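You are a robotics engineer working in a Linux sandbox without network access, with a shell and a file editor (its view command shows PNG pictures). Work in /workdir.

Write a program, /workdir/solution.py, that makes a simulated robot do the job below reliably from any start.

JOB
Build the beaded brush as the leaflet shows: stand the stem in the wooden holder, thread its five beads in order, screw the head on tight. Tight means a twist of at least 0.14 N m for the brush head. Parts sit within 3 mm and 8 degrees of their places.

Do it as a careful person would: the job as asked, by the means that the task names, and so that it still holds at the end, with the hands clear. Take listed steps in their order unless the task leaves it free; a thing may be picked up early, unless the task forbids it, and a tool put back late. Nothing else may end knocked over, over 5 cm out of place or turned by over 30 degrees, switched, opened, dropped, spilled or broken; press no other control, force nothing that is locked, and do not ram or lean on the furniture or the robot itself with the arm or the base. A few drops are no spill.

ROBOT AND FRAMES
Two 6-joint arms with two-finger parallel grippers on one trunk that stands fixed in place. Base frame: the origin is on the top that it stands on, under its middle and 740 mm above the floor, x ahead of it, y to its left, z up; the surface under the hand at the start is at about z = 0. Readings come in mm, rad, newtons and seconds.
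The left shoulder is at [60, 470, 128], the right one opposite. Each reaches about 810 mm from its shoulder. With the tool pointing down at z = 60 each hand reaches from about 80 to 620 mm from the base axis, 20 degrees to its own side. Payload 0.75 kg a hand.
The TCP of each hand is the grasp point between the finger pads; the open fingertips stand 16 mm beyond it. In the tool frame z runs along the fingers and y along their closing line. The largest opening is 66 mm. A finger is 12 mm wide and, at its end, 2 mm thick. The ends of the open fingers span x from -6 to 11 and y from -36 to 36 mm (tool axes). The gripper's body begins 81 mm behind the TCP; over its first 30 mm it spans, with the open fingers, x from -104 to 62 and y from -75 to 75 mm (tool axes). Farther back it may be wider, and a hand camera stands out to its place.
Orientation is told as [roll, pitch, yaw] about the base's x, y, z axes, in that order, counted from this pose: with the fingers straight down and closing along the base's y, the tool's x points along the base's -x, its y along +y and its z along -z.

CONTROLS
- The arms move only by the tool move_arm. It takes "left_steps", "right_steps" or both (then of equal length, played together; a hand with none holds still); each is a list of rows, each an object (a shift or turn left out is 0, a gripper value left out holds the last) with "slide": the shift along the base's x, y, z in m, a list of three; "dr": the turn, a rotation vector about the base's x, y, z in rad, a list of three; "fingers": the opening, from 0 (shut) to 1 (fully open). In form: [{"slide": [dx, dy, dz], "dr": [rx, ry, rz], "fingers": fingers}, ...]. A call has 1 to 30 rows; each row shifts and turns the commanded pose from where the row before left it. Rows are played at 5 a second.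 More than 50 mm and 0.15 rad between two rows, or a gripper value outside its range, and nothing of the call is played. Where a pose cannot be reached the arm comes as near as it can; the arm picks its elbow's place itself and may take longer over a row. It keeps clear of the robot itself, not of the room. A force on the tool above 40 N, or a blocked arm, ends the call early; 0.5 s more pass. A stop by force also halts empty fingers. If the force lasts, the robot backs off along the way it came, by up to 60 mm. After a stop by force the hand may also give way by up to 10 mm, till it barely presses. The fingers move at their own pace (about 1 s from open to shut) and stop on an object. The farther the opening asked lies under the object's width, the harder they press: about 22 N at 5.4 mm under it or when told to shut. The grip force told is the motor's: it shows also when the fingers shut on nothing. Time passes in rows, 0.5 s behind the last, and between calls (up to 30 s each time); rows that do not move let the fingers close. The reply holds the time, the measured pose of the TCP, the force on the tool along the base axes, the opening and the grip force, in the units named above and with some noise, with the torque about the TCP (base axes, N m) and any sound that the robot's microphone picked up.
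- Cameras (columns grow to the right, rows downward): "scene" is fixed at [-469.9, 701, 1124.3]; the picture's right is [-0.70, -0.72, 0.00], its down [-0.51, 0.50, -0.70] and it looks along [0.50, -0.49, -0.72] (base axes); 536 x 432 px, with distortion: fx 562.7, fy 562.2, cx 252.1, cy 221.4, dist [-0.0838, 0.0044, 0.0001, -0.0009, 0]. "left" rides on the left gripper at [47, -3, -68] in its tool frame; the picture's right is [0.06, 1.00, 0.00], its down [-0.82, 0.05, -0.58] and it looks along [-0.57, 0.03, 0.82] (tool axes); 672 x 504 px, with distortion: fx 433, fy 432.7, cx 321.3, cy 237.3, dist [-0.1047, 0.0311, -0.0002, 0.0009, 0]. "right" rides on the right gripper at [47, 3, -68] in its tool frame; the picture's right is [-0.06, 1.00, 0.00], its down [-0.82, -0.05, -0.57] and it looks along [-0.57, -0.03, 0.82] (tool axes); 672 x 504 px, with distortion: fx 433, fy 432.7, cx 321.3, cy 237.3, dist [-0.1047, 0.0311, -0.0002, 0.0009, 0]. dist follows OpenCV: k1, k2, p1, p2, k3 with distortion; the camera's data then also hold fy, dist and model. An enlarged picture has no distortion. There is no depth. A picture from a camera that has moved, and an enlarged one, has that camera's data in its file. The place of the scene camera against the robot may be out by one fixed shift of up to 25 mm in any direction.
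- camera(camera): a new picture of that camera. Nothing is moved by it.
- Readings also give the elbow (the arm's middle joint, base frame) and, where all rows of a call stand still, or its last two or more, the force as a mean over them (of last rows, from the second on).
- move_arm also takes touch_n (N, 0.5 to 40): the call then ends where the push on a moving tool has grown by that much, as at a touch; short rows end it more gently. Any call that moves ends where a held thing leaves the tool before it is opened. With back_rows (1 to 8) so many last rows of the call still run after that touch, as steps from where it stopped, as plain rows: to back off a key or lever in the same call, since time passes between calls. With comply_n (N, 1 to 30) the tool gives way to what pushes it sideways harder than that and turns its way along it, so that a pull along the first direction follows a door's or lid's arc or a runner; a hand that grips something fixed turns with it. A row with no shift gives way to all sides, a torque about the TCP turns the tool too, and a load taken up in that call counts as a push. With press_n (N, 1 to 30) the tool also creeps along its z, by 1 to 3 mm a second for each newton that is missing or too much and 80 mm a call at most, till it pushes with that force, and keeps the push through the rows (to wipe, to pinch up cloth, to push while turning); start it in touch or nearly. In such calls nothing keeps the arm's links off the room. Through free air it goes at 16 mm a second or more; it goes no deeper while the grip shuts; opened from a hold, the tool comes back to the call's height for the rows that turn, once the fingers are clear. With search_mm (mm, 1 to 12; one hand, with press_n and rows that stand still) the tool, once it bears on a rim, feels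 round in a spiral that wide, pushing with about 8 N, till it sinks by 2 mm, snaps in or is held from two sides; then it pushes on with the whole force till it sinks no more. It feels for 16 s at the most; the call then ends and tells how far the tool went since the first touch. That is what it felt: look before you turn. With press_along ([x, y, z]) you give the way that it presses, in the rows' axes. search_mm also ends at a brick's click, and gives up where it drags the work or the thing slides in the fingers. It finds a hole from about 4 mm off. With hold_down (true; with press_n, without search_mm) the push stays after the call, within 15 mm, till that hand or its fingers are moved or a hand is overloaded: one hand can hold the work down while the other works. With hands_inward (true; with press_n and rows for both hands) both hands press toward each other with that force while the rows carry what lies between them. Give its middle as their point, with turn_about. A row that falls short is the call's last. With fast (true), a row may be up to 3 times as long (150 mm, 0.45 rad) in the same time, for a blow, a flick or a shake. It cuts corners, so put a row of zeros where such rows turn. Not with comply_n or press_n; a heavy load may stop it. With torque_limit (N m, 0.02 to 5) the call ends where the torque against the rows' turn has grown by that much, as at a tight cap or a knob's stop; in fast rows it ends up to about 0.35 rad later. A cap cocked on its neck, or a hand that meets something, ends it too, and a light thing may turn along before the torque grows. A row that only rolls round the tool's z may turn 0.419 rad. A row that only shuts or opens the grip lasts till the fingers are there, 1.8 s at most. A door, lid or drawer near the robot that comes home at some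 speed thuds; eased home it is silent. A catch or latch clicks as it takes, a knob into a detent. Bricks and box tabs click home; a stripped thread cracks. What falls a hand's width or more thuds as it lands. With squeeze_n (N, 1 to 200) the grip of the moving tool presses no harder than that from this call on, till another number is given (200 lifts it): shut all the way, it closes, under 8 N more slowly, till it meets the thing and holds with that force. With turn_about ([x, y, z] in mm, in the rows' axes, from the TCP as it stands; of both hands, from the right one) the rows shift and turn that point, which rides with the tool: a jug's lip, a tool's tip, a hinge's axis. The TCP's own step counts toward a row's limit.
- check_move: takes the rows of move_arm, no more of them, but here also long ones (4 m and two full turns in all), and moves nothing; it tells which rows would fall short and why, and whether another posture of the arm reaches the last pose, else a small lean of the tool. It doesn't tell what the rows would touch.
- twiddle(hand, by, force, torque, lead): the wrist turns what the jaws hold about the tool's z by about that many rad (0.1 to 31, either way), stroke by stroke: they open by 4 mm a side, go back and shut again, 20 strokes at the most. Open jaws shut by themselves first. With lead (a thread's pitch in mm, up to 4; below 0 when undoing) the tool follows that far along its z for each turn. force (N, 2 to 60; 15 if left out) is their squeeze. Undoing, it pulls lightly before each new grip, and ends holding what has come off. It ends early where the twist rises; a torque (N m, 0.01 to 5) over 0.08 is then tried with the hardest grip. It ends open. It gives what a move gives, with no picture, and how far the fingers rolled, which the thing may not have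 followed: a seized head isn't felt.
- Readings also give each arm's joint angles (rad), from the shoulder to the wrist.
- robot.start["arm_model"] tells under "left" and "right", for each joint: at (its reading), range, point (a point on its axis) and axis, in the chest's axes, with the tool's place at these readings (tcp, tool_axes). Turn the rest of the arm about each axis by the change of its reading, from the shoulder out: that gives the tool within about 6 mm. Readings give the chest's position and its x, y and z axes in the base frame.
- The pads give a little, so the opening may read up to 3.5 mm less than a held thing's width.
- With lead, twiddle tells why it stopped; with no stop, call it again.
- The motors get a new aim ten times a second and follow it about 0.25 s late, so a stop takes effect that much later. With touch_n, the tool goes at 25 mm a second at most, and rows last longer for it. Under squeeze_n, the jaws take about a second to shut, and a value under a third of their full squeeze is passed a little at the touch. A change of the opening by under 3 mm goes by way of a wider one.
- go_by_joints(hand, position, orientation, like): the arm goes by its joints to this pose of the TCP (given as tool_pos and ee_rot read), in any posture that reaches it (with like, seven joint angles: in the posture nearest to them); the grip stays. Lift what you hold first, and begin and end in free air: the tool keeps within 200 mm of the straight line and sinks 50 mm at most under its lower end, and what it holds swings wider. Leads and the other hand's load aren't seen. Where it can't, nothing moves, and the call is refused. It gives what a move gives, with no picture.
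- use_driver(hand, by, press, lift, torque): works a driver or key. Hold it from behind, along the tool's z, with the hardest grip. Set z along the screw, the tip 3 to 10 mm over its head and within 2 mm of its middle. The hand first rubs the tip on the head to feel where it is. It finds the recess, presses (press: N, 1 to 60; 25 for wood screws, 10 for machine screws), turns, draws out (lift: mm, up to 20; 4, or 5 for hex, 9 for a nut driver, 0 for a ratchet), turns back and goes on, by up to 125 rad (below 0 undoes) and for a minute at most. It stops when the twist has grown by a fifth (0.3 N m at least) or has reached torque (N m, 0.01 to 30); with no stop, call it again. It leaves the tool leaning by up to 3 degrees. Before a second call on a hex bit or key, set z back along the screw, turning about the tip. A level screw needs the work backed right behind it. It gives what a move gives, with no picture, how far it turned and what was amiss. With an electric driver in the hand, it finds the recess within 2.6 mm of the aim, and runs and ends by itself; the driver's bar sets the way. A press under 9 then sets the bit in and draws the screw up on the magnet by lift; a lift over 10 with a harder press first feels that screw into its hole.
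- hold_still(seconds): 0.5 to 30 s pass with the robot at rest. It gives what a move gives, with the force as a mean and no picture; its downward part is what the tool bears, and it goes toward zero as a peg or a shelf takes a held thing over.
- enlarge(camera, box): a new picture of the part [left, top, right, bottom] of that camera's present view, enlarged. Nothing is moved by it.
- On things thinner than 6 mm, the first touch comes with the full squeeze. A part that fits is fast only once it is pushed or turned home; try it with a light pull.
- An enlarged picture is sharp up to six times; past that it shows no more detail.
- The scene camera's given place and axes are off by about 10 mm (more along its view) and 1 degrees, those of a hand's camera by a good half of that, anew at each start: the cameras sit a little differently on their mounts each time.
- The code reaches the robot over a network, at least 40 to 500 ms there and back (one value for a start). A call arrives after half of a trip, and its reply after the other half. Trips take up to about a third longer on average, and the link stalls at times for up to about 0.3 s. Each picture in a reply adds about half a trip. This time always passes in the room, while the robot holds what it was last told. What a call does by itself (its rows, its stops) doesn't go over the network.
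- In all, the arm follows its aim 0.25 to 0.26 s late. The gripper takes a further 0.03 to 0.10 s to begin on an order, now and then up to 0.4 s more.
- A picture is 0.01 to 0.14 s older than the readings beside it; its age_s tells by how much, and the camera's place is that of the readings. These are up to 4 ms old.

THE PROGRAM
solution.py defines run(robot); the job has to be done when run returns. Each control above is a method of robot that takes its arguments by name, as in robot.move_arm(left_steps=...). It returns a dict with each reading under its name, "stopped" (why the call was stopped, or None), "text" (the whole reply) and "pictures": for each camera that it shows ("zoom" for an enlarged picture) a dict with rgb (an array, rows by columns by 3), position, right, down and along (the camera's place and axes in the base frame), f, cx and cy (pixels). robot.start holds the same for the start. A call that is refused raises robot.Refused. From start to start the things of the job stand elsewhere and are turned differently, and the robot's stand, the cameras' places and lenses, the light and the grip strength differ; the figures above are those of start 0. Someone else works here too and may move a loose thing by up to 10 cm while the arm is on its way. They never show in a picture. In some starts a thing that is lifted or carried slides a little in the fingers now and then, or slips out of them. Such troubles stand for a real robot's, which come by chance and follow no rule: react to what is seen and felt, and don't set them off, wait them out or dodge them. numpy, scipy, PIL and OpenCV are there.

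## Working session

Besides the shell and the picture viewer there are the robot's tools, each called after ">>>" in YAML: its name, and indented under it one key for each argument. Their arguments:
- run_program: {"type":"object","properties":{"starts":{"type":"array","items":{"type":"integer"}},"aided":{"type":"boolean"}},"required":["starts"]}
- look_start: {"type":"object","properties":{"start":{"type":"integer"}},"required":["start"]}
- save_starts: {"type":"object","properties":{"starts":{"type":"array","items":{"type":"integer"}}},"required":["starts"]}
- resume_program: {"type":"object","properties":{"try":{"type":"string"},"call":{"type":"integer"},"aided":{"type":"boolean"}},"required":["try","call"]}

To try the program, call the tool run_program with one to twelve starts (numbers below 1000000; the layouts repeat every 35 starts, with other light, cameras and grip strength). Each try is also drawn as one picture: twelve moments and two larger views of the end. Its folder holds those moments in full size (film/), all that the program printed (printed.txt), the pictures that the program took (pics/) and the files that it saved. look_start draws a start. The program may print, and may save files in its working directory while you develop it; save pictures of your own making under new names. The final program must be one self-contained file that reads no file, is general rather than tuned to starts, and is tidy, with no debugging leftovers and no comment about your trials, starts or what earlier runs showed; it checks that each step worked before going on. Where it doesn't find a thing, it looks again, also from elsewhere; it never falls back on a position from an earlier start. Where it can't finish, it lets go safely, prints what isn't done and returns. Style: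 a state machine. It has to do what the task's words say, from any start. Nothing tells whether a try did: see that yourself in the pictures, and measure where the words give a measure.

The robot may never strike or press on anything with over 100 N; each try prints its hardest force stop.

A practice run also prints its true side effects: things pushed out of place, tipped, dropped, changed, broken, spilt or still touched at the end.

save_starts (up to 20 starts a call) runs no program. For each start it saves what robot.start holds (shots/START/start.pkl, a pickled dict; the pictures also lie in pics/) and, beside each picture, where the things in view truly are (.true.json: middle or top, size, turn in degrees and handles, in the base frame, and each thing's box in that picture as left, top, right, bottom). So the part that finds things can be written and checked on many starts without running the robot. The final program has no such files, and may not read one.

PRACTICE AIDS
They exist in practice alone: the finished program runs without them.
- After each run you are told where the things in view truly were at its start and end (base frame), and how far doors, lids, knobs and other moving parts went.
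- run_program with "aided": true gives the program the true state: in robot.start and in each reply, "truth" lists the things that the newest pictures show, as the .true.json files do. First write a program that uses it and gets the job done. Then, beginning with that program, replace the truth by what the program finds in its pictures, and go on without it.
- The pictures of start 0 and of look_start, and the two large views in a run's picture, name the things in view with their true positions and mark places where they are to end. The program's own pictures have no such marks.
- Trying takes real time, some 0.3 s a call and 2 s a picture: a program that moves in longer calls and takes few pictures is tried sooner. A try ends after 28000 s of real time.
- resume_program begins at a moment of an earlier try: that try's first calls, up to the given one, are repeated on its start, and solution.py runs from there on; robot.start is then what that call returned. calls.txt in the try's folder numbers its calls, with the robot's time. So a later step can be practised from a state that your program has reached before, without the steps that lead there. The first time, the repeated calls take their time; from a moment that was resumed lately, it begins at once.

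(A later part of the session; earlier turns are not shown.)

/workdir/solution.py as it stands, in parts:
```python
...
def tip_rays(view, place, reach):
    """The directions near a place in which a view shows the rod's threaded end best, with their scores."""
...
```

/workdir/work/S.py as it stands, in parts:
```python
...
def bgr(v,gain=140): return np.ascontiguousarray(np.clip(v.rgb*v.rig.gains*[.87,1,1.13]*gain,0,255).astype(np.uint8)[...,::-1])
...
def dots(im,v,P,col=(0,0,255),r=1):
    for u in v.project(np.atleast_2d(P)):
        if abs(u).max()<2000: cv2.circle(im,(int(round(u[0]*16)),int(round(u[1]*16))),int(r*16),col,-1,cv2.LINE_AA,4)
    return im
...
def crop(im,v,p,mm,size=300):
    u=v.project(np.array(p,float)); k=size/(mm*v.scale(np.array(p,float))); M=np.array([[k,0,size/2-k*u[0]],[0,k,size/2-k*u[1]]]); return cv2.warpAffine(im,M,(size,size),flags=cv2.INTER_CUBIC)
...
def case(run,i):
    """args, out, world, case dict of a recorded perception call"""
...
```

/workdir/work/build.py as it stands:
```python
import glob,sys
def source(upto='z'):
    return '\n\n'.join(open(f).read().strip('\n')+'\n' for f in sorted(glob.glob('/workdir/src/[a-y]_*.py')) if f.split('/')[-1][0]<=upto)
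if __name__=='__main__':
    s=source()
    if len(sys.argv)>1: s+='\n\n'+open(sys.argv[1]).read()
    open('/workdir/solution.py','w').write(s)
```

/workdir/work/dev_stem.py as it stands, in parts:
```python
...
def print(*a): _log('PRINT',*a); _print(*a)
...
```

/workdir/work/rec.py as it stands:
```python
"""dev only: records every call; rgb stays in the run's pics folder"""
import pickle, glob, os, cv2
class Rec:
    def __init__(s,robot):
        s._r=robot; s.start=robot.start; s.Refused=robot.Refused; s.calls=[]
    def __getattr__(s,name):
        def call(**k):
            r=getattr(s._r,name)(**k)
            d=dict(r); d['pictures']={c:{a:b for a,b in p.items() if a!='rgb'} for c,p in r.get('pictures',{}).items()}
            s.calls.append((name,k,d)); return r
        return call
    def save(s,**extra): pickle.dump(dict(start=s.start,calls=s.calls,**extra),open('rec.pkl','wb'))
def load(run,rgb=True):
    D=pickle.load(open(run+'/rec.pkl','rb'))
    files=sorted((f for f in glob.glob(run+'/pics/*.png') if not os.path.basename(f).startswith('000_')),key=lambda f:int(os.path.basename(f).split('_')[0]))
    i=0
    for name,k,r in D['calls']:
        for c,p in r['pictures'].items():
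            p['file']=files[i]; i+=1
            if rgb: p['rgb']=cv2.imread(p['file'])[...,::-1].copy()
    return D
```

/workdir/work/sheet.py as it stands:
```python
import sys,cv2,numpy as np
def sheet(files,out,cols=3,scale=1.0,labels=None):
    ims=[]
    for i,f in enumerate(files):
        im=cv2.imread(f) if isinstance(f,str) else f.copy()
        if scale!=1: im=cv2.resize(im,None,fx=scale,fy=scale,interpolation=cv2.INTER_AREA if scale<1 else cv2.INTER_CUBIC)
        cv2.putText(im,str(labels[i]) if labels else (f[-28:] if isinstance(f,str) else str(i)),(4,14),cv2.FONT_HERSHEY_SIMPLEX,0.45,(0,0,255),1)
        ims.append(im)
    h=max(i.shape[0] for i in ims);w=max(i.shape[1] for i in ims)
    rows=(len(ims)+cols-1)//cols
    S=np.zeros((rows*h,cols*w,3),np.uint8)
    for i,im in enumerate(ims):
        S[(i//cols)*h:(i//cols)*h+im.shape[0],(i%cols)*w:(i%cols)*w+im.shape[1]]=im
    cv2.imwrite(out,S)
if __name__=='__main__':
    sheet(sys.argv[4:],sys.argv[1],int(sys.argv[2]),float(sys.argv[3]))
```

>>> run_program:
  starts: [1001,1002,1003,1004,1005,1006]

```text
start 1001: the program ran to its end; ended at 857 s after 595 calls; force stops 0; side effects: none; picture: runs/042_start1001/film.png
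truly, at the start (base frame, mm): brush stem middle [104.0, -213.0, 68.0], turned -69.0 degrees; teal bead middle [65.0, -94.0, 9.0], turned 129.0 degrees; white bead middle [291.0, 2.0, 7.0], turned -21.0 degrees; pink bead middle [138.0, 40.0, 10.0], turned 148.0 degrees; gold bead middle [202.0, -189.0, 6.0], turned 5.0 degrees; purple bead middle [129.0, -74.0, 9.0], turned -129.0 degrees; brush head middle [195.0, -123.0, 35.0], turned -160.0 degrees; orange bead middle [245.0, 210.0, 19.0], turned -90.0 degrees; black bead middle [195.0, 185.0, 17.0], turned -90.0 degrees; parts board middle [220.0, 160.0, 9.0], turned -90.0 degrees
truly, at the end (base frame, mm): brush stem middle [230.0, -50.0, 72.0], turned -93.0 degrees; teal bead middle [230.0, -51.0, 55.0], turned 162.0 degrees; white bead middle [230.0, -50.0, 70.0], turned 29.0 degrees; pink bead middle [230.0, -50.0, 87.0], turned 99.0 degrees; gold bead middle [230.0, -50.0, 103.0], turned 71.0 degrees; purple bead middle [230.0, -50.0, 118.0], turned -159.0 degrees; brush head middle [230.0, -50.0, 161.0], turned 177.0 degrees; orange bead middle [245.0, 210.0, 19.0], turned -90.0 degrees; parts board middle [115.0, -242.0, 12.0], turned -69.0 degrees; black bead middle [195.0, 185.0, 17.0], turned -90.0 degrees; parts board middle [220.0, 160.0, 9.0], turned -90.0 degrees
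The brush is built.

start 1002: the program ran to its end; ended at 914 s after 599 calls; force stops 0; side effects: none; picture: runs/042_start1002/film.png
truly, at the start (base frame, mm): brush stem middle [262.0, -188.0, 68.0], turned -87.0 degrees; teal bead middle [140.0, -47.0, 9.0], turned 15.0 degrees; white bead middle [18.0, 312.0, 7.0], turned -7.0 degrees; pink bead middle [311.0, -22.0, 10.0], turned 47.0 degrees; gold bead middle [54.0, 60.0, 6.0], turned 124.0 degrees; purple bead middle [268.0, 36.0, 19.0], turned 21.0 degrees; brush head middle [121.0, -104.0, 35.0], turned 178.0 degrees; leaflet middle [474.0, -67.0, 133.0], turned -95.0 degrees; parts board middle [264.0, -218.0, 12.0], turned -87.0 degrees; orange bead middle [258.0, 182.0, 19.0], turned -93.0 degrees; parts board middle [230.0, 133.0, 9.0], turned -93.0 degrees; black bead middle [207.0, 159.0, 17.0], turned -93.0 degrees
truly, at the end (base frame, mm): brush stem middle [230.0, -50.0, 72.0], turned 149.0 degrees; teal bead middle [229.0, -50.0, 55.0], turned -34.0 degrees; white bead middle [230.0, -50.0, 70.0], turned -130.0 degrees; pink bead middle [229.0, -50.0, 87.0], turned 72.0 degrees; gold bead middle [229.0, -50.0, 103.0], turned -157.0 degrees; purple bead middle [229.0, -50.0, 118.0], turned 19.0 degrees; brush head middle [230.0, -50.0, 161.0], turned 140.0 degrees; parts board middle [263.0, -219.0, 12.0], turned -86.0 degrees; orange bead middle [258.0, 182.0, 19.0], turned -93.0 degrees; black bead middle [207.0, 159.0, 17.0], turned -93.0 degrees; parts board middle [230.0, 133.0, 9.0], turned -93.0 degrees
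The brush is built.

start 1003: the program ran to its end; ended at 890 s after 582 calls; force stops 0; side effects: none; picture: runs/042_start1003/film.png
truly, at the start (base frame, mm): brush stem middle [236.0, -270.0, 68.0], turned -69.0 degrees; teal bead middle [142.0, 2.0, 9.0], turned -102.0 degrees; white bead middle [341.0, -99.0, 7.0], turned -95.0 degrees; pink bead middle [294.0, -3.0, 10.0], turned -84.0 degrees; gold bead middle [165.0, 221.0, 6.0], turned 67.0 degrees; purple bead middle [334.0, -158.0, 9.0], turned -91.0 degrees; brush head middle [135.0, -294.0, 15.0], turned -76.0 degrees; parts board middle [270.0, 110.0, 9.0], turned -90.0 degrees; black bead middle [245.0, 135.0, 17.0], turned -90.0 degrees; orange bead middle [295.0, 160.0, 19.0], turned -90.0 degrees; leaflet middle [518.0, -41.0, 133.0], turned -83.0 degrees; parts board middle [247.0, -298.0, 12.0], turned -69.0 degrees
truly, at the end (base frame, mm): brush stem middle [280.0, -100.0, 72.0], turned -92.0 degrees; teal bead middle [280.0, -100.0, 55.0], turned 18.0 degrees; white bead middle [279.0, -100.0, 70.0], turned 172.0 degrees; pink bead middle [279.0, -100.0, 87.0], turned -110.0 degrees; gold bead middle [279.0, -100.0, 103.0], turned 161.0 degrees; purple bead middle [280.0, -100.0, 118.0], turned 126.0 degrees; brush head middle [280.0, -100.0, 161.0], turned 120.0 degrees; parts board middle [245.0, -299.0, 12.0], turned -67.0 degrees; orange bead middle [295.0, 160.0, 19.0], turned -90.0 degrees; black bead middle [245.0, 135.0, 17.0], turned -90.0 degrees
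The brush is built.

start 1004: the program ran to its end; ended at 773 s after 557 calls; force stops 0; side effects: none; picture: runs/042_start1004/film.png
truly, at the start (base frame, mm): brush stem middle [280.0, -166.0, 68.0], turned -92.0 degrees; teal bead middle [128.0, -41.0, 9.0], turned 9.0 degrees; white bead middle [300.0, -77.0, 7.0], turned 77.0 degrees; pink bead middle [60.0, 70.0, 10.0], turned -128.0 degrees; gold bead middle [107.0, 173.0, 6.0], turned -86.0 degrees; purple bead middle [74.0, 297.0, 9.0], turned -99.0 degrees; brush head middle [192.0, 57.0, 35.0], turned -77.0 degrees; leaflet middle [466.0, -107.0, 133.0], turned -100.0 degrees; parts board middle [278.0, -196.0, 12.0], turned -92.0 degrees; orange bead middle [245.0, 260.0, 19.0], turned -90.0 degrees; parts board middle [220.0, 210.0, 9.0], turned -90.0 degrees; black bead middle [195.0, 235.0, 17.0], turned -90.0 degrees
truly, at the end (base frame, mm): brush stem middle [230.0, 0.0, 72.0], turned 30.0 degrees; teal bead middle [230.0, 0.0, 55.0], turned -3.0 degrees; white bead middle [230.0, 0.0, 70.0], turned 78.0 degrees; pink bead middle [230.0, 0.0, 87.0], turned -42.0 degrees; gold bead middle [230.0, 0.0, 103.0], turned -135.0 degrees; purple bead middle [230.0, 0.0, 118.0], turned 125.0 degrees; brush head middle [230.0, 0.0, 161.0], turned -144.0 degrees; orange bead middle [245.0, 260.0, 19.0], turned -90.0 degrees; black bead middle [195.0, 235.0, 17.0], turned -90.0 degrees; parts board middle [220.0, 210.0, 9.0], turned -90.0 degrees; parts board middle [278.0, -197.0, 12.0], turned -92.0 degrees
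The brush is built.

start 1005: the program ran to its end; ended at 795 s after 567 calls; force stops 0; side effects: none; picture: runs/042_start1005/film.png
truly, at the start (base frame, mm): brush stem middle [231.0, -239.0, 68.0], turned -67.0 degrees; teal bead middle [470.0, 90.0, 9.0], turned 109.0 degrees; white bead middle [339.0, -32.0, 7.0], turned 76.0 degrees; pink bead middle [110.0, -43.0, 10.0], turned -133.0 degrees; gold bead middle [410.0, -220.0, 6.0], turned 127.0 degrees; purple bead middle [183.0, -153.0, 9.0], turned 111.0 degrees; brush head middle [230.0, -35.0, 35.0], turned -170.0 degrees; parts board middle [243.0, -267.0, 12.0], turned -67.0 degrees; orange bead middle [295.0, 160.0, 19.0], turned -90.0 degrees; leaflet middle [563.0, -167.0, 133.0], turned -84.0 degrees; black bead middle [245.0, 135.0, 17.0], turned -90.0 degrees; parts board middle [270.0, 110.0, 9.0], turned -90.0 degrees
truly, at the end (base frame, mm): brush stem middle [280.0, -100.0, 72.0], turned 88.0 degrees; teal bead middle [280.0, -101.0, 55.0], turned 109.0 degrees; white bead middle [279.0, -100.0, 70.0], turned -15.0 degrees; pink bead middle [279.0, -100.0, 87.0], turned 161.0 degrees; gold bead middle [280.0, -100.0, 103.0], turned -168.0 degrees; purple bead middle [279.0, -100.0, 118.0], turned 161.0 degrees; brush head middle [280.0, -100.0, 161.0], turned -157.0 degrees; parts board middle [243.0, -267.0, 12.0], turned -67.0 degrees; orange bead middle [295.0, 160.0, 19.0], turned -90.0 degrees; black bead middle [245.0, 135.0, 17.0], turned -90.0 degrees
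The brush is built.

start 1006: the program ran to its end; ended at 879 s after 561 calls; force stops 0; side effects: none; picture: runs/042_start1006/film.png
truly, at the start (base frame, mm): brush stem middle [315.0, -253.0, 68.0], turned -90.0 degrees; teal bead middle [125.0, -114.0, 9.0], turned -108.0 degrees; white bead middle [99.0, -48.0, 7.0], turned -111.0 degrees; pink bead middle [171.0, 224.0, 10.0], turned -6.0 degrees; gold bead middle [166.0, 16.0, 6.0], turned -17.0 degrees; purple bead middle [370.0, -30.0, 9.0], turned 86.0 degrees; brush head middle [204.0, -180.0, 35.0], turned -25.0 degrees; parts board middle [315.0, -283.0, 12.0], turned -90.0 degrees; orange bead middle [320.0, 150.0, 19.0], turned -80.0 degrees; black bead middle [275.0, 117.0, 17.0], turned -80.0 degrees
truly, at the end (base frame, mm): brush stem middle [280.0, -100.0, 72.0], turned -91.0 degrees; teal bead middle [280.0, -100.0, 55.0], turned -66.0 degrees; white bead middle [280.0, -100.0, 70.0], turned 158.0 degrees; pink bead middle [280.0, -100.0, 87.0], turned 103.0 degrees; gold bead middle [280.0, -100.0, 103.0], turned -85.0 degrees; purple bead middle [280.0, -100.0, 118.0], turned 29.0 degrees; brush head middle [280.0, -100.0, 161.0], turned -106.0 degrees; parts board middle [314.0, -283.0, 12.0], turned -89.0 degrees; orange bead middle [320.0, 150.0, 19.0], turned -80.0 degrees
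The brush is built.
```

View /workdir/runs/042_start1001/film.png

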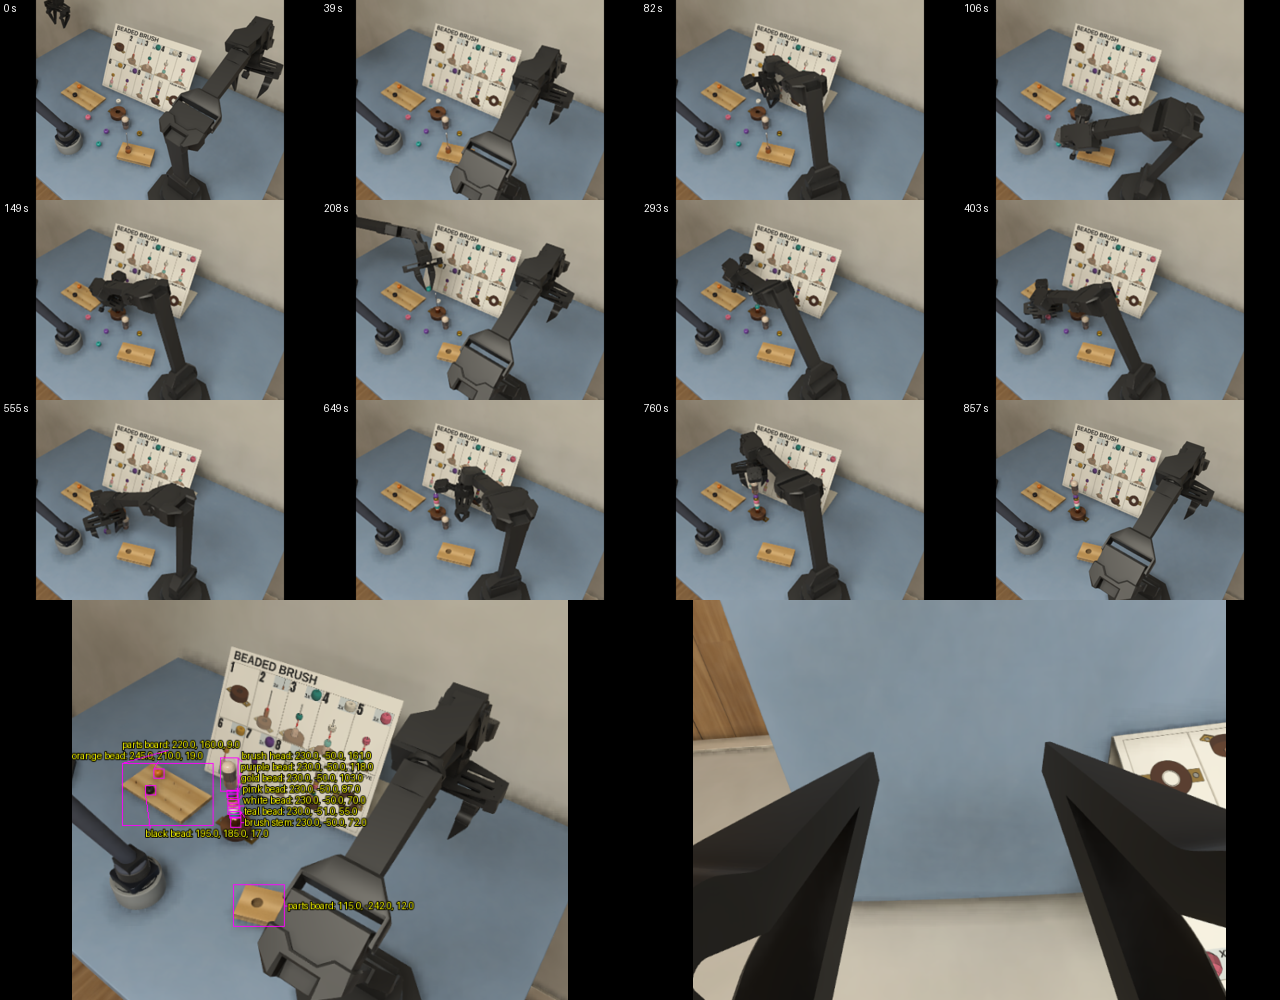

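```bash
cd /workdir; ls runs/042_start1001 runs/042_start1001/film; tail -22 runs/042_start1001/calls.txt | cut -c1-260
```

```text
runs/042_start1001:
calls.txt
film
film.png
pics
printed.txt
solution.py

runs/042_start1001/film:
00_0s.png
01_39s.png
02_82s.png
03_106s.png
04_149s.png
05_208s.png
06_293s.png
07_403s.png
08_555s.png
09_649s.png
10_760s.png
11_857s.png
574 798.0 s move_arm
575 805.3 s move_arm
576 809.7 s move_arm
577 814.2 s move_arm
578 815.7 s move_arm
579 822.3 s move_arm
580 825.8 s move_arm
581 827.0 s move_arm
582 828.3 s move_arm
583 829.5 s move_arm
584 831.0 s move_arm
585 838.7 s move_arm
586 843.8 s move_arm
587 844.7 s move_arm
588 845.5 s move_arm
589 846.4 s move_arm
590 847.4 s move_arm
591 848.8 s move_arm
592 850.1 s move_arm
593 852.4 s move_arm
594 852.5 s check_move
595 856.6 s move_arm
```

>>> run_program:
  starts: [1007,1008,1009,1010,1011,1012]

```text
start 1007: the program ran to its end; ended at 801 s after 573 calls; force stops 0; side effects: none; picture: runs/043_start1007/film.png
truly, at the start (base frame, mm): brush stem middle [173.0, -285.0, 68.0], turned -122.0 degrees; teal bead middle [263.0, 27.0, 9.0], turned -57.0 degrees; white bead middle [292.0, -73.0, 7.0], turned -75.0 degrees; pink bead middle [254.0, 114.0, 10.0], turned -71.0 degrees; gold bead middle [236.0, -151.0, 6.0], turned 81.0 degrees; brush head middle [168.0, -17.0, 18.0], turned 4.0 degrees; leaflet middle [449.0, -217.0, 133.0], turned -94.0 degrees; parts board middle [157.0, -310.0, 12.0], turned -122.0 degrees
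truly, at the end (base frame, mm): brush stem middle [180.0, -100.0, 72.0], turned 88.0 degrees; teal bead middle [180.0, -100.0, 55.0], turned 33.0 degrees; white bead middle [180.0, -100.0, 70.0], turned -79.0 degrees; pink bead middle [180.0, -100.0, 87.0], turned 25.0 degrees; gold bead middle [180.0, -100.0, 103.0], turned -5.0 degrees; purple bead middle [180.0, -100.0, 118.0], turned 25.0 degrees; brush head middle [180.0, -100.0, 161.0], turned 96.0 degrees; parts board middle [156.0, -310.0, 12.0], turned -122.0 degrees; leaflet middle [449.0, -217.0, 133.0], turned -94.0 degrees; orange bead middle [195.0, 160.0, 19.0], turned -90.0 degrees; black bead middle [145.0, 135.0, 17.0], turned -90.0 degrees
The brush is built.

start 1008: the program ran to its end; ended at 940 s after 664 calls; force stops 0; side effects: none; picture: runs/043_start1008/film.png
truly, at the start (base frame, mm): brush stem middle [143.0, -226.0, 68.0], turned -95.0 degrees; teal bead middle [353.0, 114.0, 9.0], turned 147.0 degrees; white bead middle [116.0, 88.0, 7.0], turned 172.0 degrees; pink bead middle [89.0, -54.0, 10.0], turned 170.0 degrees; gold bead middle [317.0, -4.0, 6.0], turned -173.0 degrees; purple bead middle [133.0, -63.0, 9.0], turned -105.0 degrees; brush head middle [215.0, -217.0, 15.0], turned -81.0 degrees; parts board middle [220.0, 160.0, 9.0], turned -90.0 degrees; leaflet middle [505.0, -99.0, 133.0], turned -90.0 degrees; black bead middle [195.0, 185.0, 17.0], turned -90.0 degrees; orange bead middle [245.0, 210.0, 19.0], turned -90.0 degrees; parts board middle [141.0, -256.0, 12.0], turned -95.0 degrees
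truly, at the end (base frame, mm): brush stem middle [230.0, -50.0, 72.0], turned 27.0 degrees; teal bead middle [230.0, -50.0, 55.0], turned 100.0 degrees; white bead middle [230.0, -50.0, 70.0], turned 176.0 degrees; pink bead middle [230.0, -50.0, 87.0], turned -122.0 degrees; gold bead middle [230.0, -50.0, 103.0], turned 148.0 degrees; purple bead middle [230.0, -50.0, 118.0], turned -153.0 degrees; brush head middle [230.0, -50.0, 161.0], turned 56.0 degrees; parts board middle [140.0, -256.0, 12.0], turned -94.0 degrees; orange bead middle [245.0, 210.0, 19.0], turned -90.0 degrees; black bead middle [195.0, 185.0, 17.0], turned -90.0 degrees; parts board middle [220.0, 160.0, 9.0], turned -90.0 degrees
head: it did not go in
head: it did not go in
The brush is built.

start 1009: the program ran to its end; ended at 856 s after 562 calls; force stops 0; side effects: none; picture: runs/043_start1009/film.png
truly, at the start (base frame, mm): brush stem middle [59.0, -159.0, 68.0], turned -68.0 degrees; teal bead middle [262.0, 14.0, 9.0], turned 117.0 degrees; white bead middle [8.0, 179.0, 7.0], turned 0.0 degrees; pink bead middle [-23.0, 105.0, 10.0], turned -116.0 degrees; gold bead middle [73.0, 141.0, 6.0], turned -85.0 degrees; purple bead middle [92.0, 67.0, 9.0], turned -76.0 degrees; brush head middle [243.0, -127.0, 35.0], turned -78.0 degrees; leaflet middle [433.0, -121.0, 133.0], turned -93.0 degrees; orange bead middle [195.0, 260.0, 19.0], turned -90.0 degrees; parts board middle [170.0, 210.0, 9.0], turned -90.0 degrees; black bead middle [145.0, 235.0, 17.0], turned -90.0 degrees; parts board middle [70.0, -187.0, 12.0], turned -68.0 degrees
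truly, at the end (base frame, mm): brush stem middle [180.0, 0.0, 72.0], turned -34.0 degrees; teal bead middle [180.0, -1.0, 55.0], turned 131.0 degrees; white bead middle [180.0, 0.0, 70.0], turned -31.0 degrees; pink bead middle [180.0, 0.0, 87.0], turned -156.0 degrees; gold bead middle [180.0, 0.0, 103.0], turned -50.0 degrees; purple bead middle [180.0, 0.0, 118.0], turned -3.0 degrees; brush head middle [180.0, 0.0, 161.0], turned -144.0 degrees; orange bead middle [195.0, 260.0, 19.0], turned -90.0 degrees; black bead middle [145.0, 235.0, 17.0], turned -90.0 degrees; parts board middle [170.0, 210.0, 9.0], turned -90.0 degrees; parts board middle [71.0, -184.0, 12.0], turned -69.0 degrees
The brush is built.

start 1010: the program ran to its end; ended at 846 s after 585 calls; force stops 0; side effects: none; picture: runs/043_start1010/film.png
truly, at the start (base frame, mm): brush stem middle [258.0, -256.0, 68.0], turned -94.0 degrees; teal bead middle [340.0, -38.0, 9.0], turned -13.0 degrees; white bead middle [133.0, -212.0, 7.0], turned 115.0 degrees; pink bead middle [108.0, 156.0, 10.0], turned -66.0 degrees; gold bead middle [261.0, -125.0, 6.0], turned -79.0 degrees; purple bead middle [63.0, -54.0, 9.0], turned -65.0 degrees; brush head middle [322.0, 10.0, 15.0], turned -62.0 degrees; parts board middle [255.0, -286.0, 12.0], turned -94.0 degrees; orange bead middle [245.0, 210.0, 19.0], turned -90.0 degrees; leaflet middle [487.0, -82.0, 133.0], turned -93.0 degrees; black bead middle [195.0, 185.0, 17.0], turned -90.0 degrees; parts board middle [220.0, 160.0, 9.0], turned -90.0 degrees
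truly, at the end (base frame, mm): brush stem middle [230.0, -50.0, 72.0], turned -153.0 degrees; teal bead middle [230.0, -51.0, 55.0], turned -37.0 degrees; white bead middle [230.0, -51.0, 70.0], turned 83.0 degrees; pink bead middle [230.0, -50.0, 87.0], turned -109.0 degrees; gold bead middle [230.0, -50.0, 103.0], turned -92.0 degrees; purple bead middle [230.0, -50.0, 118.0], turned 3.0 degrees; brush head middle [230.0, -50.0, 161.0], turned 110.0 degrees; parts board middle [254.0, -287.0, 12.0], turned -94.0 degrees; orange bead middle [245.0, 210.0, 19.0], turned -90.0 degrees; black bead middle [195.0, 185.0, 17.0], turned -90.0 degrees; parts board middle [220.0, 160.0, 9.0], turned -90.0 degrees
The brush is built.

start 1011: the program ran to its end; ended at 776 s after 563 calls; force stops 0; side effects: none; picture: runs/043_start1011/film.png
truly, at the start (base frame, mm): brush stem middle [205.0, -298.0, 68.0], turned -74.0 degrees; teal bead middle [115.0, -63.0, 9.0], turned -129.0 degrees; white bead middle [79.0, 43.0, 7.0], turned -150.0 degrees; pink bead middle [223.0, -173.0, 10.0], turned -26.0 degrees; gold bead middle [131.0, -125.0, 6.0], turned 20.0 degrees; purple bead middle [369.0, -138.0, 9.0], turned -57.0 degrees; brush head middle [166.0, -38.0, 35.0], turned 79.0 degrees; parts board middle [270.0, 110.0, 9.0], turned -90.0 degrees; black bead middle [245.0, 135.0, 17.0], turned -90.0 degrees; orange bead middle [295.0, 160.0, 19.0], turned -90.0 degrees; leaflet middle [533.0, -86.0, 133.0], turned -85.0 degrees; parts board middle [214.0, -327.0, 12.0], turned -74.0 degrees
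truly, at the end (base frame, mm): brush stem middle [280.0, -100.0, 72.0], turned 146.0 degrees; teal bead middle [279.0, -101.0, 55.0], turned -58.0 degrees; white bead middle [280.0, -101.0, 70.0], turned 96.0 degrees; pink bead middle [280.0, -101.0, 87.0], turned -108.0 degrees; gold bead middle [279.0, -100.0, 103.0], turned -128.0 degrees; purple bead middle [279.0, -101.0, 118.0], turned -128.0 degrees; brush head middle [280.0, -100.0, 161.0], turned 32.0 degrees; parts board middle [213.0, -327.0, 12.0], turned -74.0 degrees; orange bead middle [295.0, 160.0, 19.0], turned -90.0 degrees; black bead middle [245.0, 135.0, 17.0], turned -90.0 degrees
The brush is built.

start 1012: the program ran to its end; ended at 773 s after 580 calls; force stops 0; side effects: none; picture: runs/043_start1012/film.png
truly, at the start (base frame, mm): brush stem middle [457.0, -211.0, 68.0], turned -118.0 degrees; teal bead middle [395.0, -105.0, 9.0], turned 43.0 degrees; white bead middle [312.0, -196.0, 7.0], turned -8.0 degrees; pink bead middle [479.0, -59.0, 10.0], turned 96.0 degrees; gold bead middle [162.0, -59.0, 6.0], turned 174.0 degrees; purple bead middle [424.0, 29.0, 9.0], turned 102.0 degrees; brush head middle [281.0, -145.0, 35.0], turned 34.0 degrees; parts board middle [443.0, -237.0, 12.0], turned -118.0 degrees; orange bead middle [345.0, 160.0, 19.0], turned -90.0 degrees; black bead middle [295.0, 135.0, 17.0], turned -90.0 degrees
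truly, at the end (base frame, mm): brush stem middle [330.0, -100.0, 72.0], turned -32.0 degrees; teal bead middle [330.0, -101.0, 55.0], turned 12.0 degrees; white bead middle [330.0, -101.0, 70.0], turned -48.0 degrees; pink bead middle [330.0, -101.0, 87.0], turned 146.0 degrees; gold bead middle [331.0, -100.0, 103.0], turned 160.0 degrees; purple bead middle [330.0, -101.0, 118.0], turned 131.0 degrees; brush head middle [330.0, -100.0, 161.0], turned 7.0 degrees; parts board middle [442.0, -237.0, 12.0], turned -117.0 degrees; orange bead middle [345.0, 160.0, 19.0], turned -90.0 degrees; black bead middle [295.0, 135.0, 17.0], turned -90.0 degrees
The brush is built.
```

```bash
cd /workdir/work && export OMP_NUM_THREADS=1 OPENBLAS_NUM_THREADS=1 && md5sum ../solution.py && cat > t84.py <<'E'
from S import *
ims=[]
for i in (61,67):
    a,o,w,c=case('041_start203',i); views,place,reach=a
    print(i,place,reach,o)
    for v in views:
        im=bgr(v); rays=tip_rays(v,place,10)
        print('  ',v.camera.p,[round(float(s),2) for d,s in rays])
        dots(im,v,o,(0,0,255),3); dots(im,v,place,(255,0,0),2)
        for k,(d,s) in enumerate(rays): dots(im,v,v.camera.p+d*norm(place-v.camera.p),(0,255,0) if k==0 else (0,160,160),1.5)
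        ims.append(crop(im,v,place,36,330))
cv2.imwrite('o.png',np.hstack(ims))
E
python3 t84.py
```

```text
dc580dfec675bd8407a3638976dd73b9  ../solution.py
61 [223.74 -55.91 129.49] 5 [222.66 -51.31 132.6 ]
   [ 375.38 -110.09  176.97] [0.47, 0.24, 0.23, 0.2]
   [ 342.31 -166.72  174.28] [0.54, 0.29, 0.27, 0.23]
67 [222.66 -51.31 132.6 ] 10 [222.36 -57.   127.89]
   [ 101.71 -153.84  184.06] [0.53, 0.32, 0.26, 0.25]
   [ 69.1  -98.14 184.16] [0.54, 0.31, 0.22, 0.21]
```

View /workdir/work/o.png

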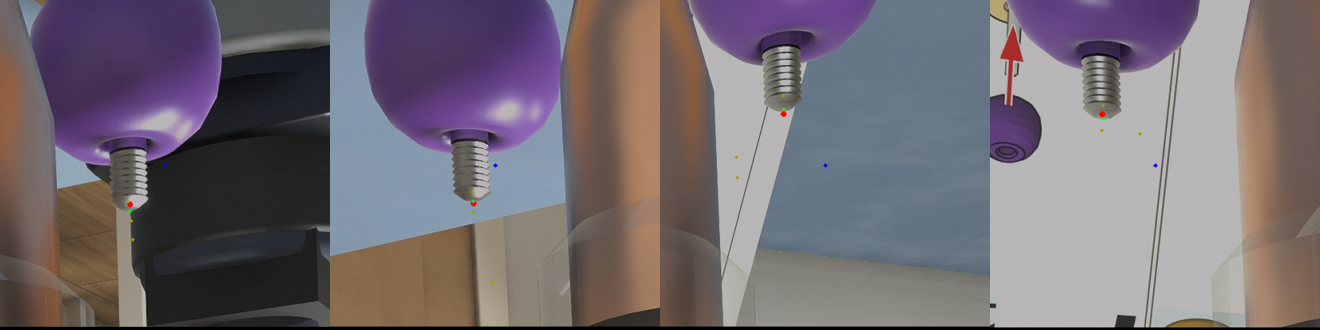

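>>> run_program:
  starts: [1013,1014,1015,1016,1017,1018]

```text
start 1013: the program ran to its end; ended at 951 s after 704 calls; force stops 0; side effects: none; picture: runs/044_start1013/film.png
truly, at the start (base frame, mm): brush stem middle [228.0, -294.0, 68.0], turned -91.0 degrees; teal bead middle [20.0, 224.0, 9.0], turned 30.0 degrees; white bead middle [259.0, -215.0, 7.0], turned 122.0 degrees; gold bead middle [194.0, 290.0, 6.0], turned -72.0 degrees; purple bead middle [271.0, 56.0, 9.0], turned 29.0 degrees; brush head middle [65.0, -28.0, 15.0], turned 138.0 degrees; leaflet middle [474.0, -88.0, 133.0], turned -98.0 degrees; parts board middle [170.0, 110.0, 9.0], turned -90.0 degrees; orange bead middle [195.0, 160.0, 19.0], turned -90.0 degrees; black bead middle [145.0, 135.0, 17.0], turned -90.0 degrees; parts board middle [227.0, -324.0, 12.0], turned -91.0 degrees
truly, at the end (base frame, mm): brush stem middle [180.0, -100.0, 72.0], turned -94.0 degrees; teal bead middle [180.0, -100.0, 55.0], turned -55.0 degrees; white bead middle [180.0, -100.0, 70.0], turned -85.0 degrees; pink bead middle [180.0, -101.0, 87.0], turned -66.0 degrees; gold bead middle [181.0, -100.0, 103.0], turned -168.0 degrees; purple bead middle [181.0, -100.0, 118.0], turned -11.0 degrees; brush head middle [180.0, -100.0, 161.0], turned -85.0 degrees; parts board middle [226.0, -324.0, 12.0], turned -91.0 degrees; orange bead middle [195.0, 160.0, 19.0], turned -90.0 degrees; black bead middle [145.0, 135.0, 17.0], turned -90.0 degrees
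The brush is built.

start 1014: the program ran to its end; ended at 1013 s after 575 calls; force stops 0; side effects: none; picture: runs/044_start1014/film.png
truly, at the start (base frame, mm): brush stem middle [78.0, -215.0, 68.0], turned -72.0 degrees; teal bead middle [264.0, -64.0, 9.0], turned -85.0 degrees; white bead middle [295.0, -18.0, 7.0], turned -61.0 degrees; pink bead middle [84.0, -120.0, 10.0], turned -100.0 degrees; gold bead middle [76.0, 204.0, 6.0], turned 115.0 degrees; purple bead middle [301.0, 163.0, 9.0], turned 140.0 degrees; brush head middle [265.0, -216.0, 35.0], turned 160.0 degrees; orange bead middle [195.0, 160.0, 19.0], turned -90.0 degrees; parts board middle [170.0, 110.0, 9.0], turned -90.0 degrees; black bead middle [145.0, 135.0, 17.0], turned -90.0 degrees; leaflet middle [451.0, -198.0, 133.0], turned -88.0 degrees; parts board middle [87.0, -243.0, 12.0], turned -72.0 degrees
truly, at the end (base frame, mm): brush stem middle [180.0, -100.0, 72.0], turned -32.0 degrees; teal bead middle [180.0, -100.0, 55.0], turned -34.0 degrees; white bead middle [180.0, -100.0, 70.0], turned -52.0 degrees; pink bead middle [180.0, -100.0, 87.0], turned -94.0 degrees; gold bead middle [180.0, -100.0, 103.0], turned 64.0 degrees; purple bead middle [180.0, -100.0, 118.0], turned 145.0 degrees; brush head middle [180.0, -100.0, 161.0], turned 167.0 degrees; parts board middle [87.0, -243.0, 12.0], turned -72.0 degrees; leaflet middle [451.0, -198.0, 133.0], turned -88.0 degrees; orange bead middle [195.0, 160.0, 19.0], turned -90.0 degrees
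The brush is built.

start 1015: the program ran to its end; ended at 842 s after 606 calls; force stops 0; side effects: none; picture: runs/044_start1015/film.png
truly, at the start (base frame, mm): brush stem middle [241.0, -150.0, 68.0], turned -80.0 degrees; teal bead middle [246.0, -65.0, 9.0], turned 41.0 degrees; white bead middle [50.0, 209.0, 7.0], turned 92.0 degrees; pink bead middle [78.0, -111.0, 10.0], turned -174.0 degrees; gold bead middle [143.0, -29.0, 11.0], turned -158.0 degrees; purple bead middle [106.0, -172.0, 9.0], turned 105.0 degrees; brush head middle [174.0, -338.0, 35.0], turned 41.0 degrees; parts board middle [246.0, -180.0, 12.0], turned -80.0 degrees; orange bead middle [195.0, 210.0, 19.0], turned -90.0 degrees; leaflet middle [449.0, -47.0, 133.0], turned -83.0 degrees; black bead middle [145.0, 185.0, 17.0], turned -90.0 degrees; parts board middle [170.0, 160.0, 9.0], turned -90.0 degrees
truly, at the end (base frame, mm): brush stem middle [180.0, -50.0, 72.0], turned 27.0 degrees; teal bead middle [180.0, -50.0, 55.0], turned 54.0 degrees; white bead middle [180.0, -50.0, 70.0], turned 46.0 degrees; pink bead middle [180.0, -50.0, 87.0], turned 99.0 degrees; gold bead middle [180.0, -50.0, 103.0], turned 100.0 degrees; purple bead middle [180.0, -50.0, 118.0], turned -141.0 degrees; brush head middle [180.0, -50.0, 161.0], turned 149.0 degrees; orange bead middle [195.0, 210.0, 19.0], turned -90.0 degrees; parts board middle [246.0, -180.0, 12.0], turned -80.0 degrees; black bead middle [145.0, 185.0, 17.0], turned -90.0 degrees; parts board middle [170.0, 160.0, 9.0], turned -90.0 degrees
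The brush is built.

start 1016: the program ran to its end; ended at 778 s after 562 calls; force stops 0; side effects: none; picture: runs/044_start1016/film.png
truly, at the start (base frame, mm): brush stem middle [160.0, -186.0, 68.0], turned -115.0 degrees; teal bead middle [112.0, 137.0, 9.0], turned -55.0 degrees; white bead middle [305.0, -39.0, 7.0], turned 90.0 degrees; pink bead middle [108.0, 214.0, 10.0], turned -54.0 degrees; gold bead middle [378.0, 0.0, 6.0], turned -108.0 degrees; purple bead middle [352.0, 82.0, 9.0], turned -20.0 degrees; brush head middle [138.0, -28.0, 35.0], turned 43.0 degrees; leaflet middle [519.0, -71.0, 133.0], turned -90.0 degrees; parts board middle [220.0, 210.0, 9.0], turned -90.0 degrees; orange bead middle [245.0, 260.0, 19.0], turned -90.0 degrees; parts board middle [147.0, -213.0, 12.0], turned -115.0 degrees; black bead middle [195.0, 235.0, 17.0], turned -90.0 degrees
truly, at the end (base frame, mm): brush stem middle [230.0, 0.0, 72.0], turned -95.0 degrees; teal bead middle [230.0, 0.0, 55.0], turned -116.0 degrees; white bead middle [229.0, 0.0, 70.0], turned 76.0 degrees; pink bead middle [229.0, 0.0, 87.0], turned 9.0 degrees; gold bead middle [229.0, 0.0, 103.0], turned -124.0 degrees; purple bead middle [229.0, 0.0, 118.0], turned -39.0 degrees; brush head middle [230.0, 0.0, 161.0], turned -4.0 degrees; orange bead middle [245.0, 260.0, 19.0], turned -90.0 degrees; black bead middle [195.0, 235.0, 17.0], turned -90.0 degrees; parts board middle [220.0, 210.0, 9.0], turned -90.0 degrees; parts board middle [148.0, -214.0, 12.0], turned -116.0 degrees
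The brush is built.

start 1017: the program ran to its end; ended at 1014 s after 641 calls; force stops 0; side effects: none; picture: runs/044_start1017/film.png
truly, at the start (base frame, mm): brush stem middle [110.0, -169.0, 68.0], turned -115.0 degrees; teal bead middle [275.0, -112.0, 9.0], turned -3.0 degrees; white bead middle [97.0, 177.0, 7.0], turned 74.0 degrees; pink bead middle [212.0, 306.0, 10.0], turned 79.0 degrees; gold bead middle [66.0, 232.0, 6.0], turned -107.0 degrees; purple bead middle [84.0, 60.0, 9.0], turned 23.0 degrees; brush head middle [306.0, -38.0, 35.0], turned -90.0 degrees; leaflet middle [478.0, -104.0, 133.0], turned -86.0 degrees; orange bead middle [245.0, 210.0, 19.0], turned -90.0 degrees; black bead middle [195.0, 185.0, 17.0], turned -90.0 degrees; parts board middle [220.0, 160.0, 9.0], turned -90.0 degrees; parts board middle [97.0, -196.0, 12.0], turned -115.0 degrees
truly, at the end (base frame, mm): brush stem middle [230.0, -50.0, 72.0], turned -90.0 degrees; teal bead middle [230.0, -51.0, 55.0], turned -72.0 degrees; white bead middle [229.0, -50.0, 70.0], turned 30.0 degrees; pink bead middle [230.0, -50.0, 87.0], turned 104.0 degrees; gold bead middle [230.0, -50.0, 103.0], turned -134.0 degrees; purple bead middle [230.0, -50.0, 118.0], turned 74.0 degrees; brush head middle [230.0, -50.0, 161.0], turned -102.0 degrees; orange bead middle [245.0, 210.0, 19.0], turned -90.0 degrees; black bead middle [195.0, 185.0, 17.0], turned -90.0 degrees; parts board middle [96.0, -196.0, 12.0], turned -115.0 degrees; parts board middle [220.0, 160.0, 9.0], turned -90.0 degrees
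The brush is built.

start 1018: the program ran to its end; ended at 832 s after 553 calls; force stops 0; side effects: none; picture: runs/044_start1018/film.png
truly, at the start (base frame, mm): brush stem middle [263.0, -244.0, 68.0], turned -93.0 degrees; teal bead middle [129.0, -157.0, 9.0], turned -94.0 degrees; white bead middle [124.0, 32.0, 7.0], turned 104.0 degrees; pink bead middle [351.0, 144.0, 10.0], turned 106.0 degrees; gold bead middle [149.0, 144.0, 6.0], turned -180.0 degrees; purple bead middle [91.0, -135.0, 9.0], turned 1.0 degrees; brush head middle [339.0, -37.0, 35.0], turned -104.0 degrees; orange bead middle [295.0, 160.0, 19.0], turned -90.0 degrees; parts board middle [270.0, 110.0, 9.0], turned -90.0 degrees; black bead middle [245.0, 135.0, 17.0], turned -90.0 degrees; leaflet middle [508.0, -92.0, 133.0], turned -85.0 degrees; parts board middle [262.0, -274.0, 12.0], turned -93.0 degrees
truly, at the end (base frame, mm): brush stem middle [280.0, -100.0, 72.0], turned -153.0 degrees; teal bead middle [280.0, -101.0, 55.0], turned -149.0 degrees; white bead middle [280.0, -101.0, 70.0], turned 41.0 degrees; pink bead middle [280.0, -100.0, 87.0], turned 41.0 degrees; gold bead middle [280.0, -101.0, 103.0], turned 172.0 degrees; purple bead middle [280.0, -101.0, 118.0], turned -58.0 degrees; brush head middle [280.0, -100.0, 161.0], turned 113.0 degrees; parts board middle [261.0, -274.0, 12.0], turned -92.0 degrees; orange bead middle [295.0, 160.0, 19.0], turned -90.0 degrees; black bead middle [245.0, 135.0, 17.0], turned -90.0 degrees
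The brush is built.
```

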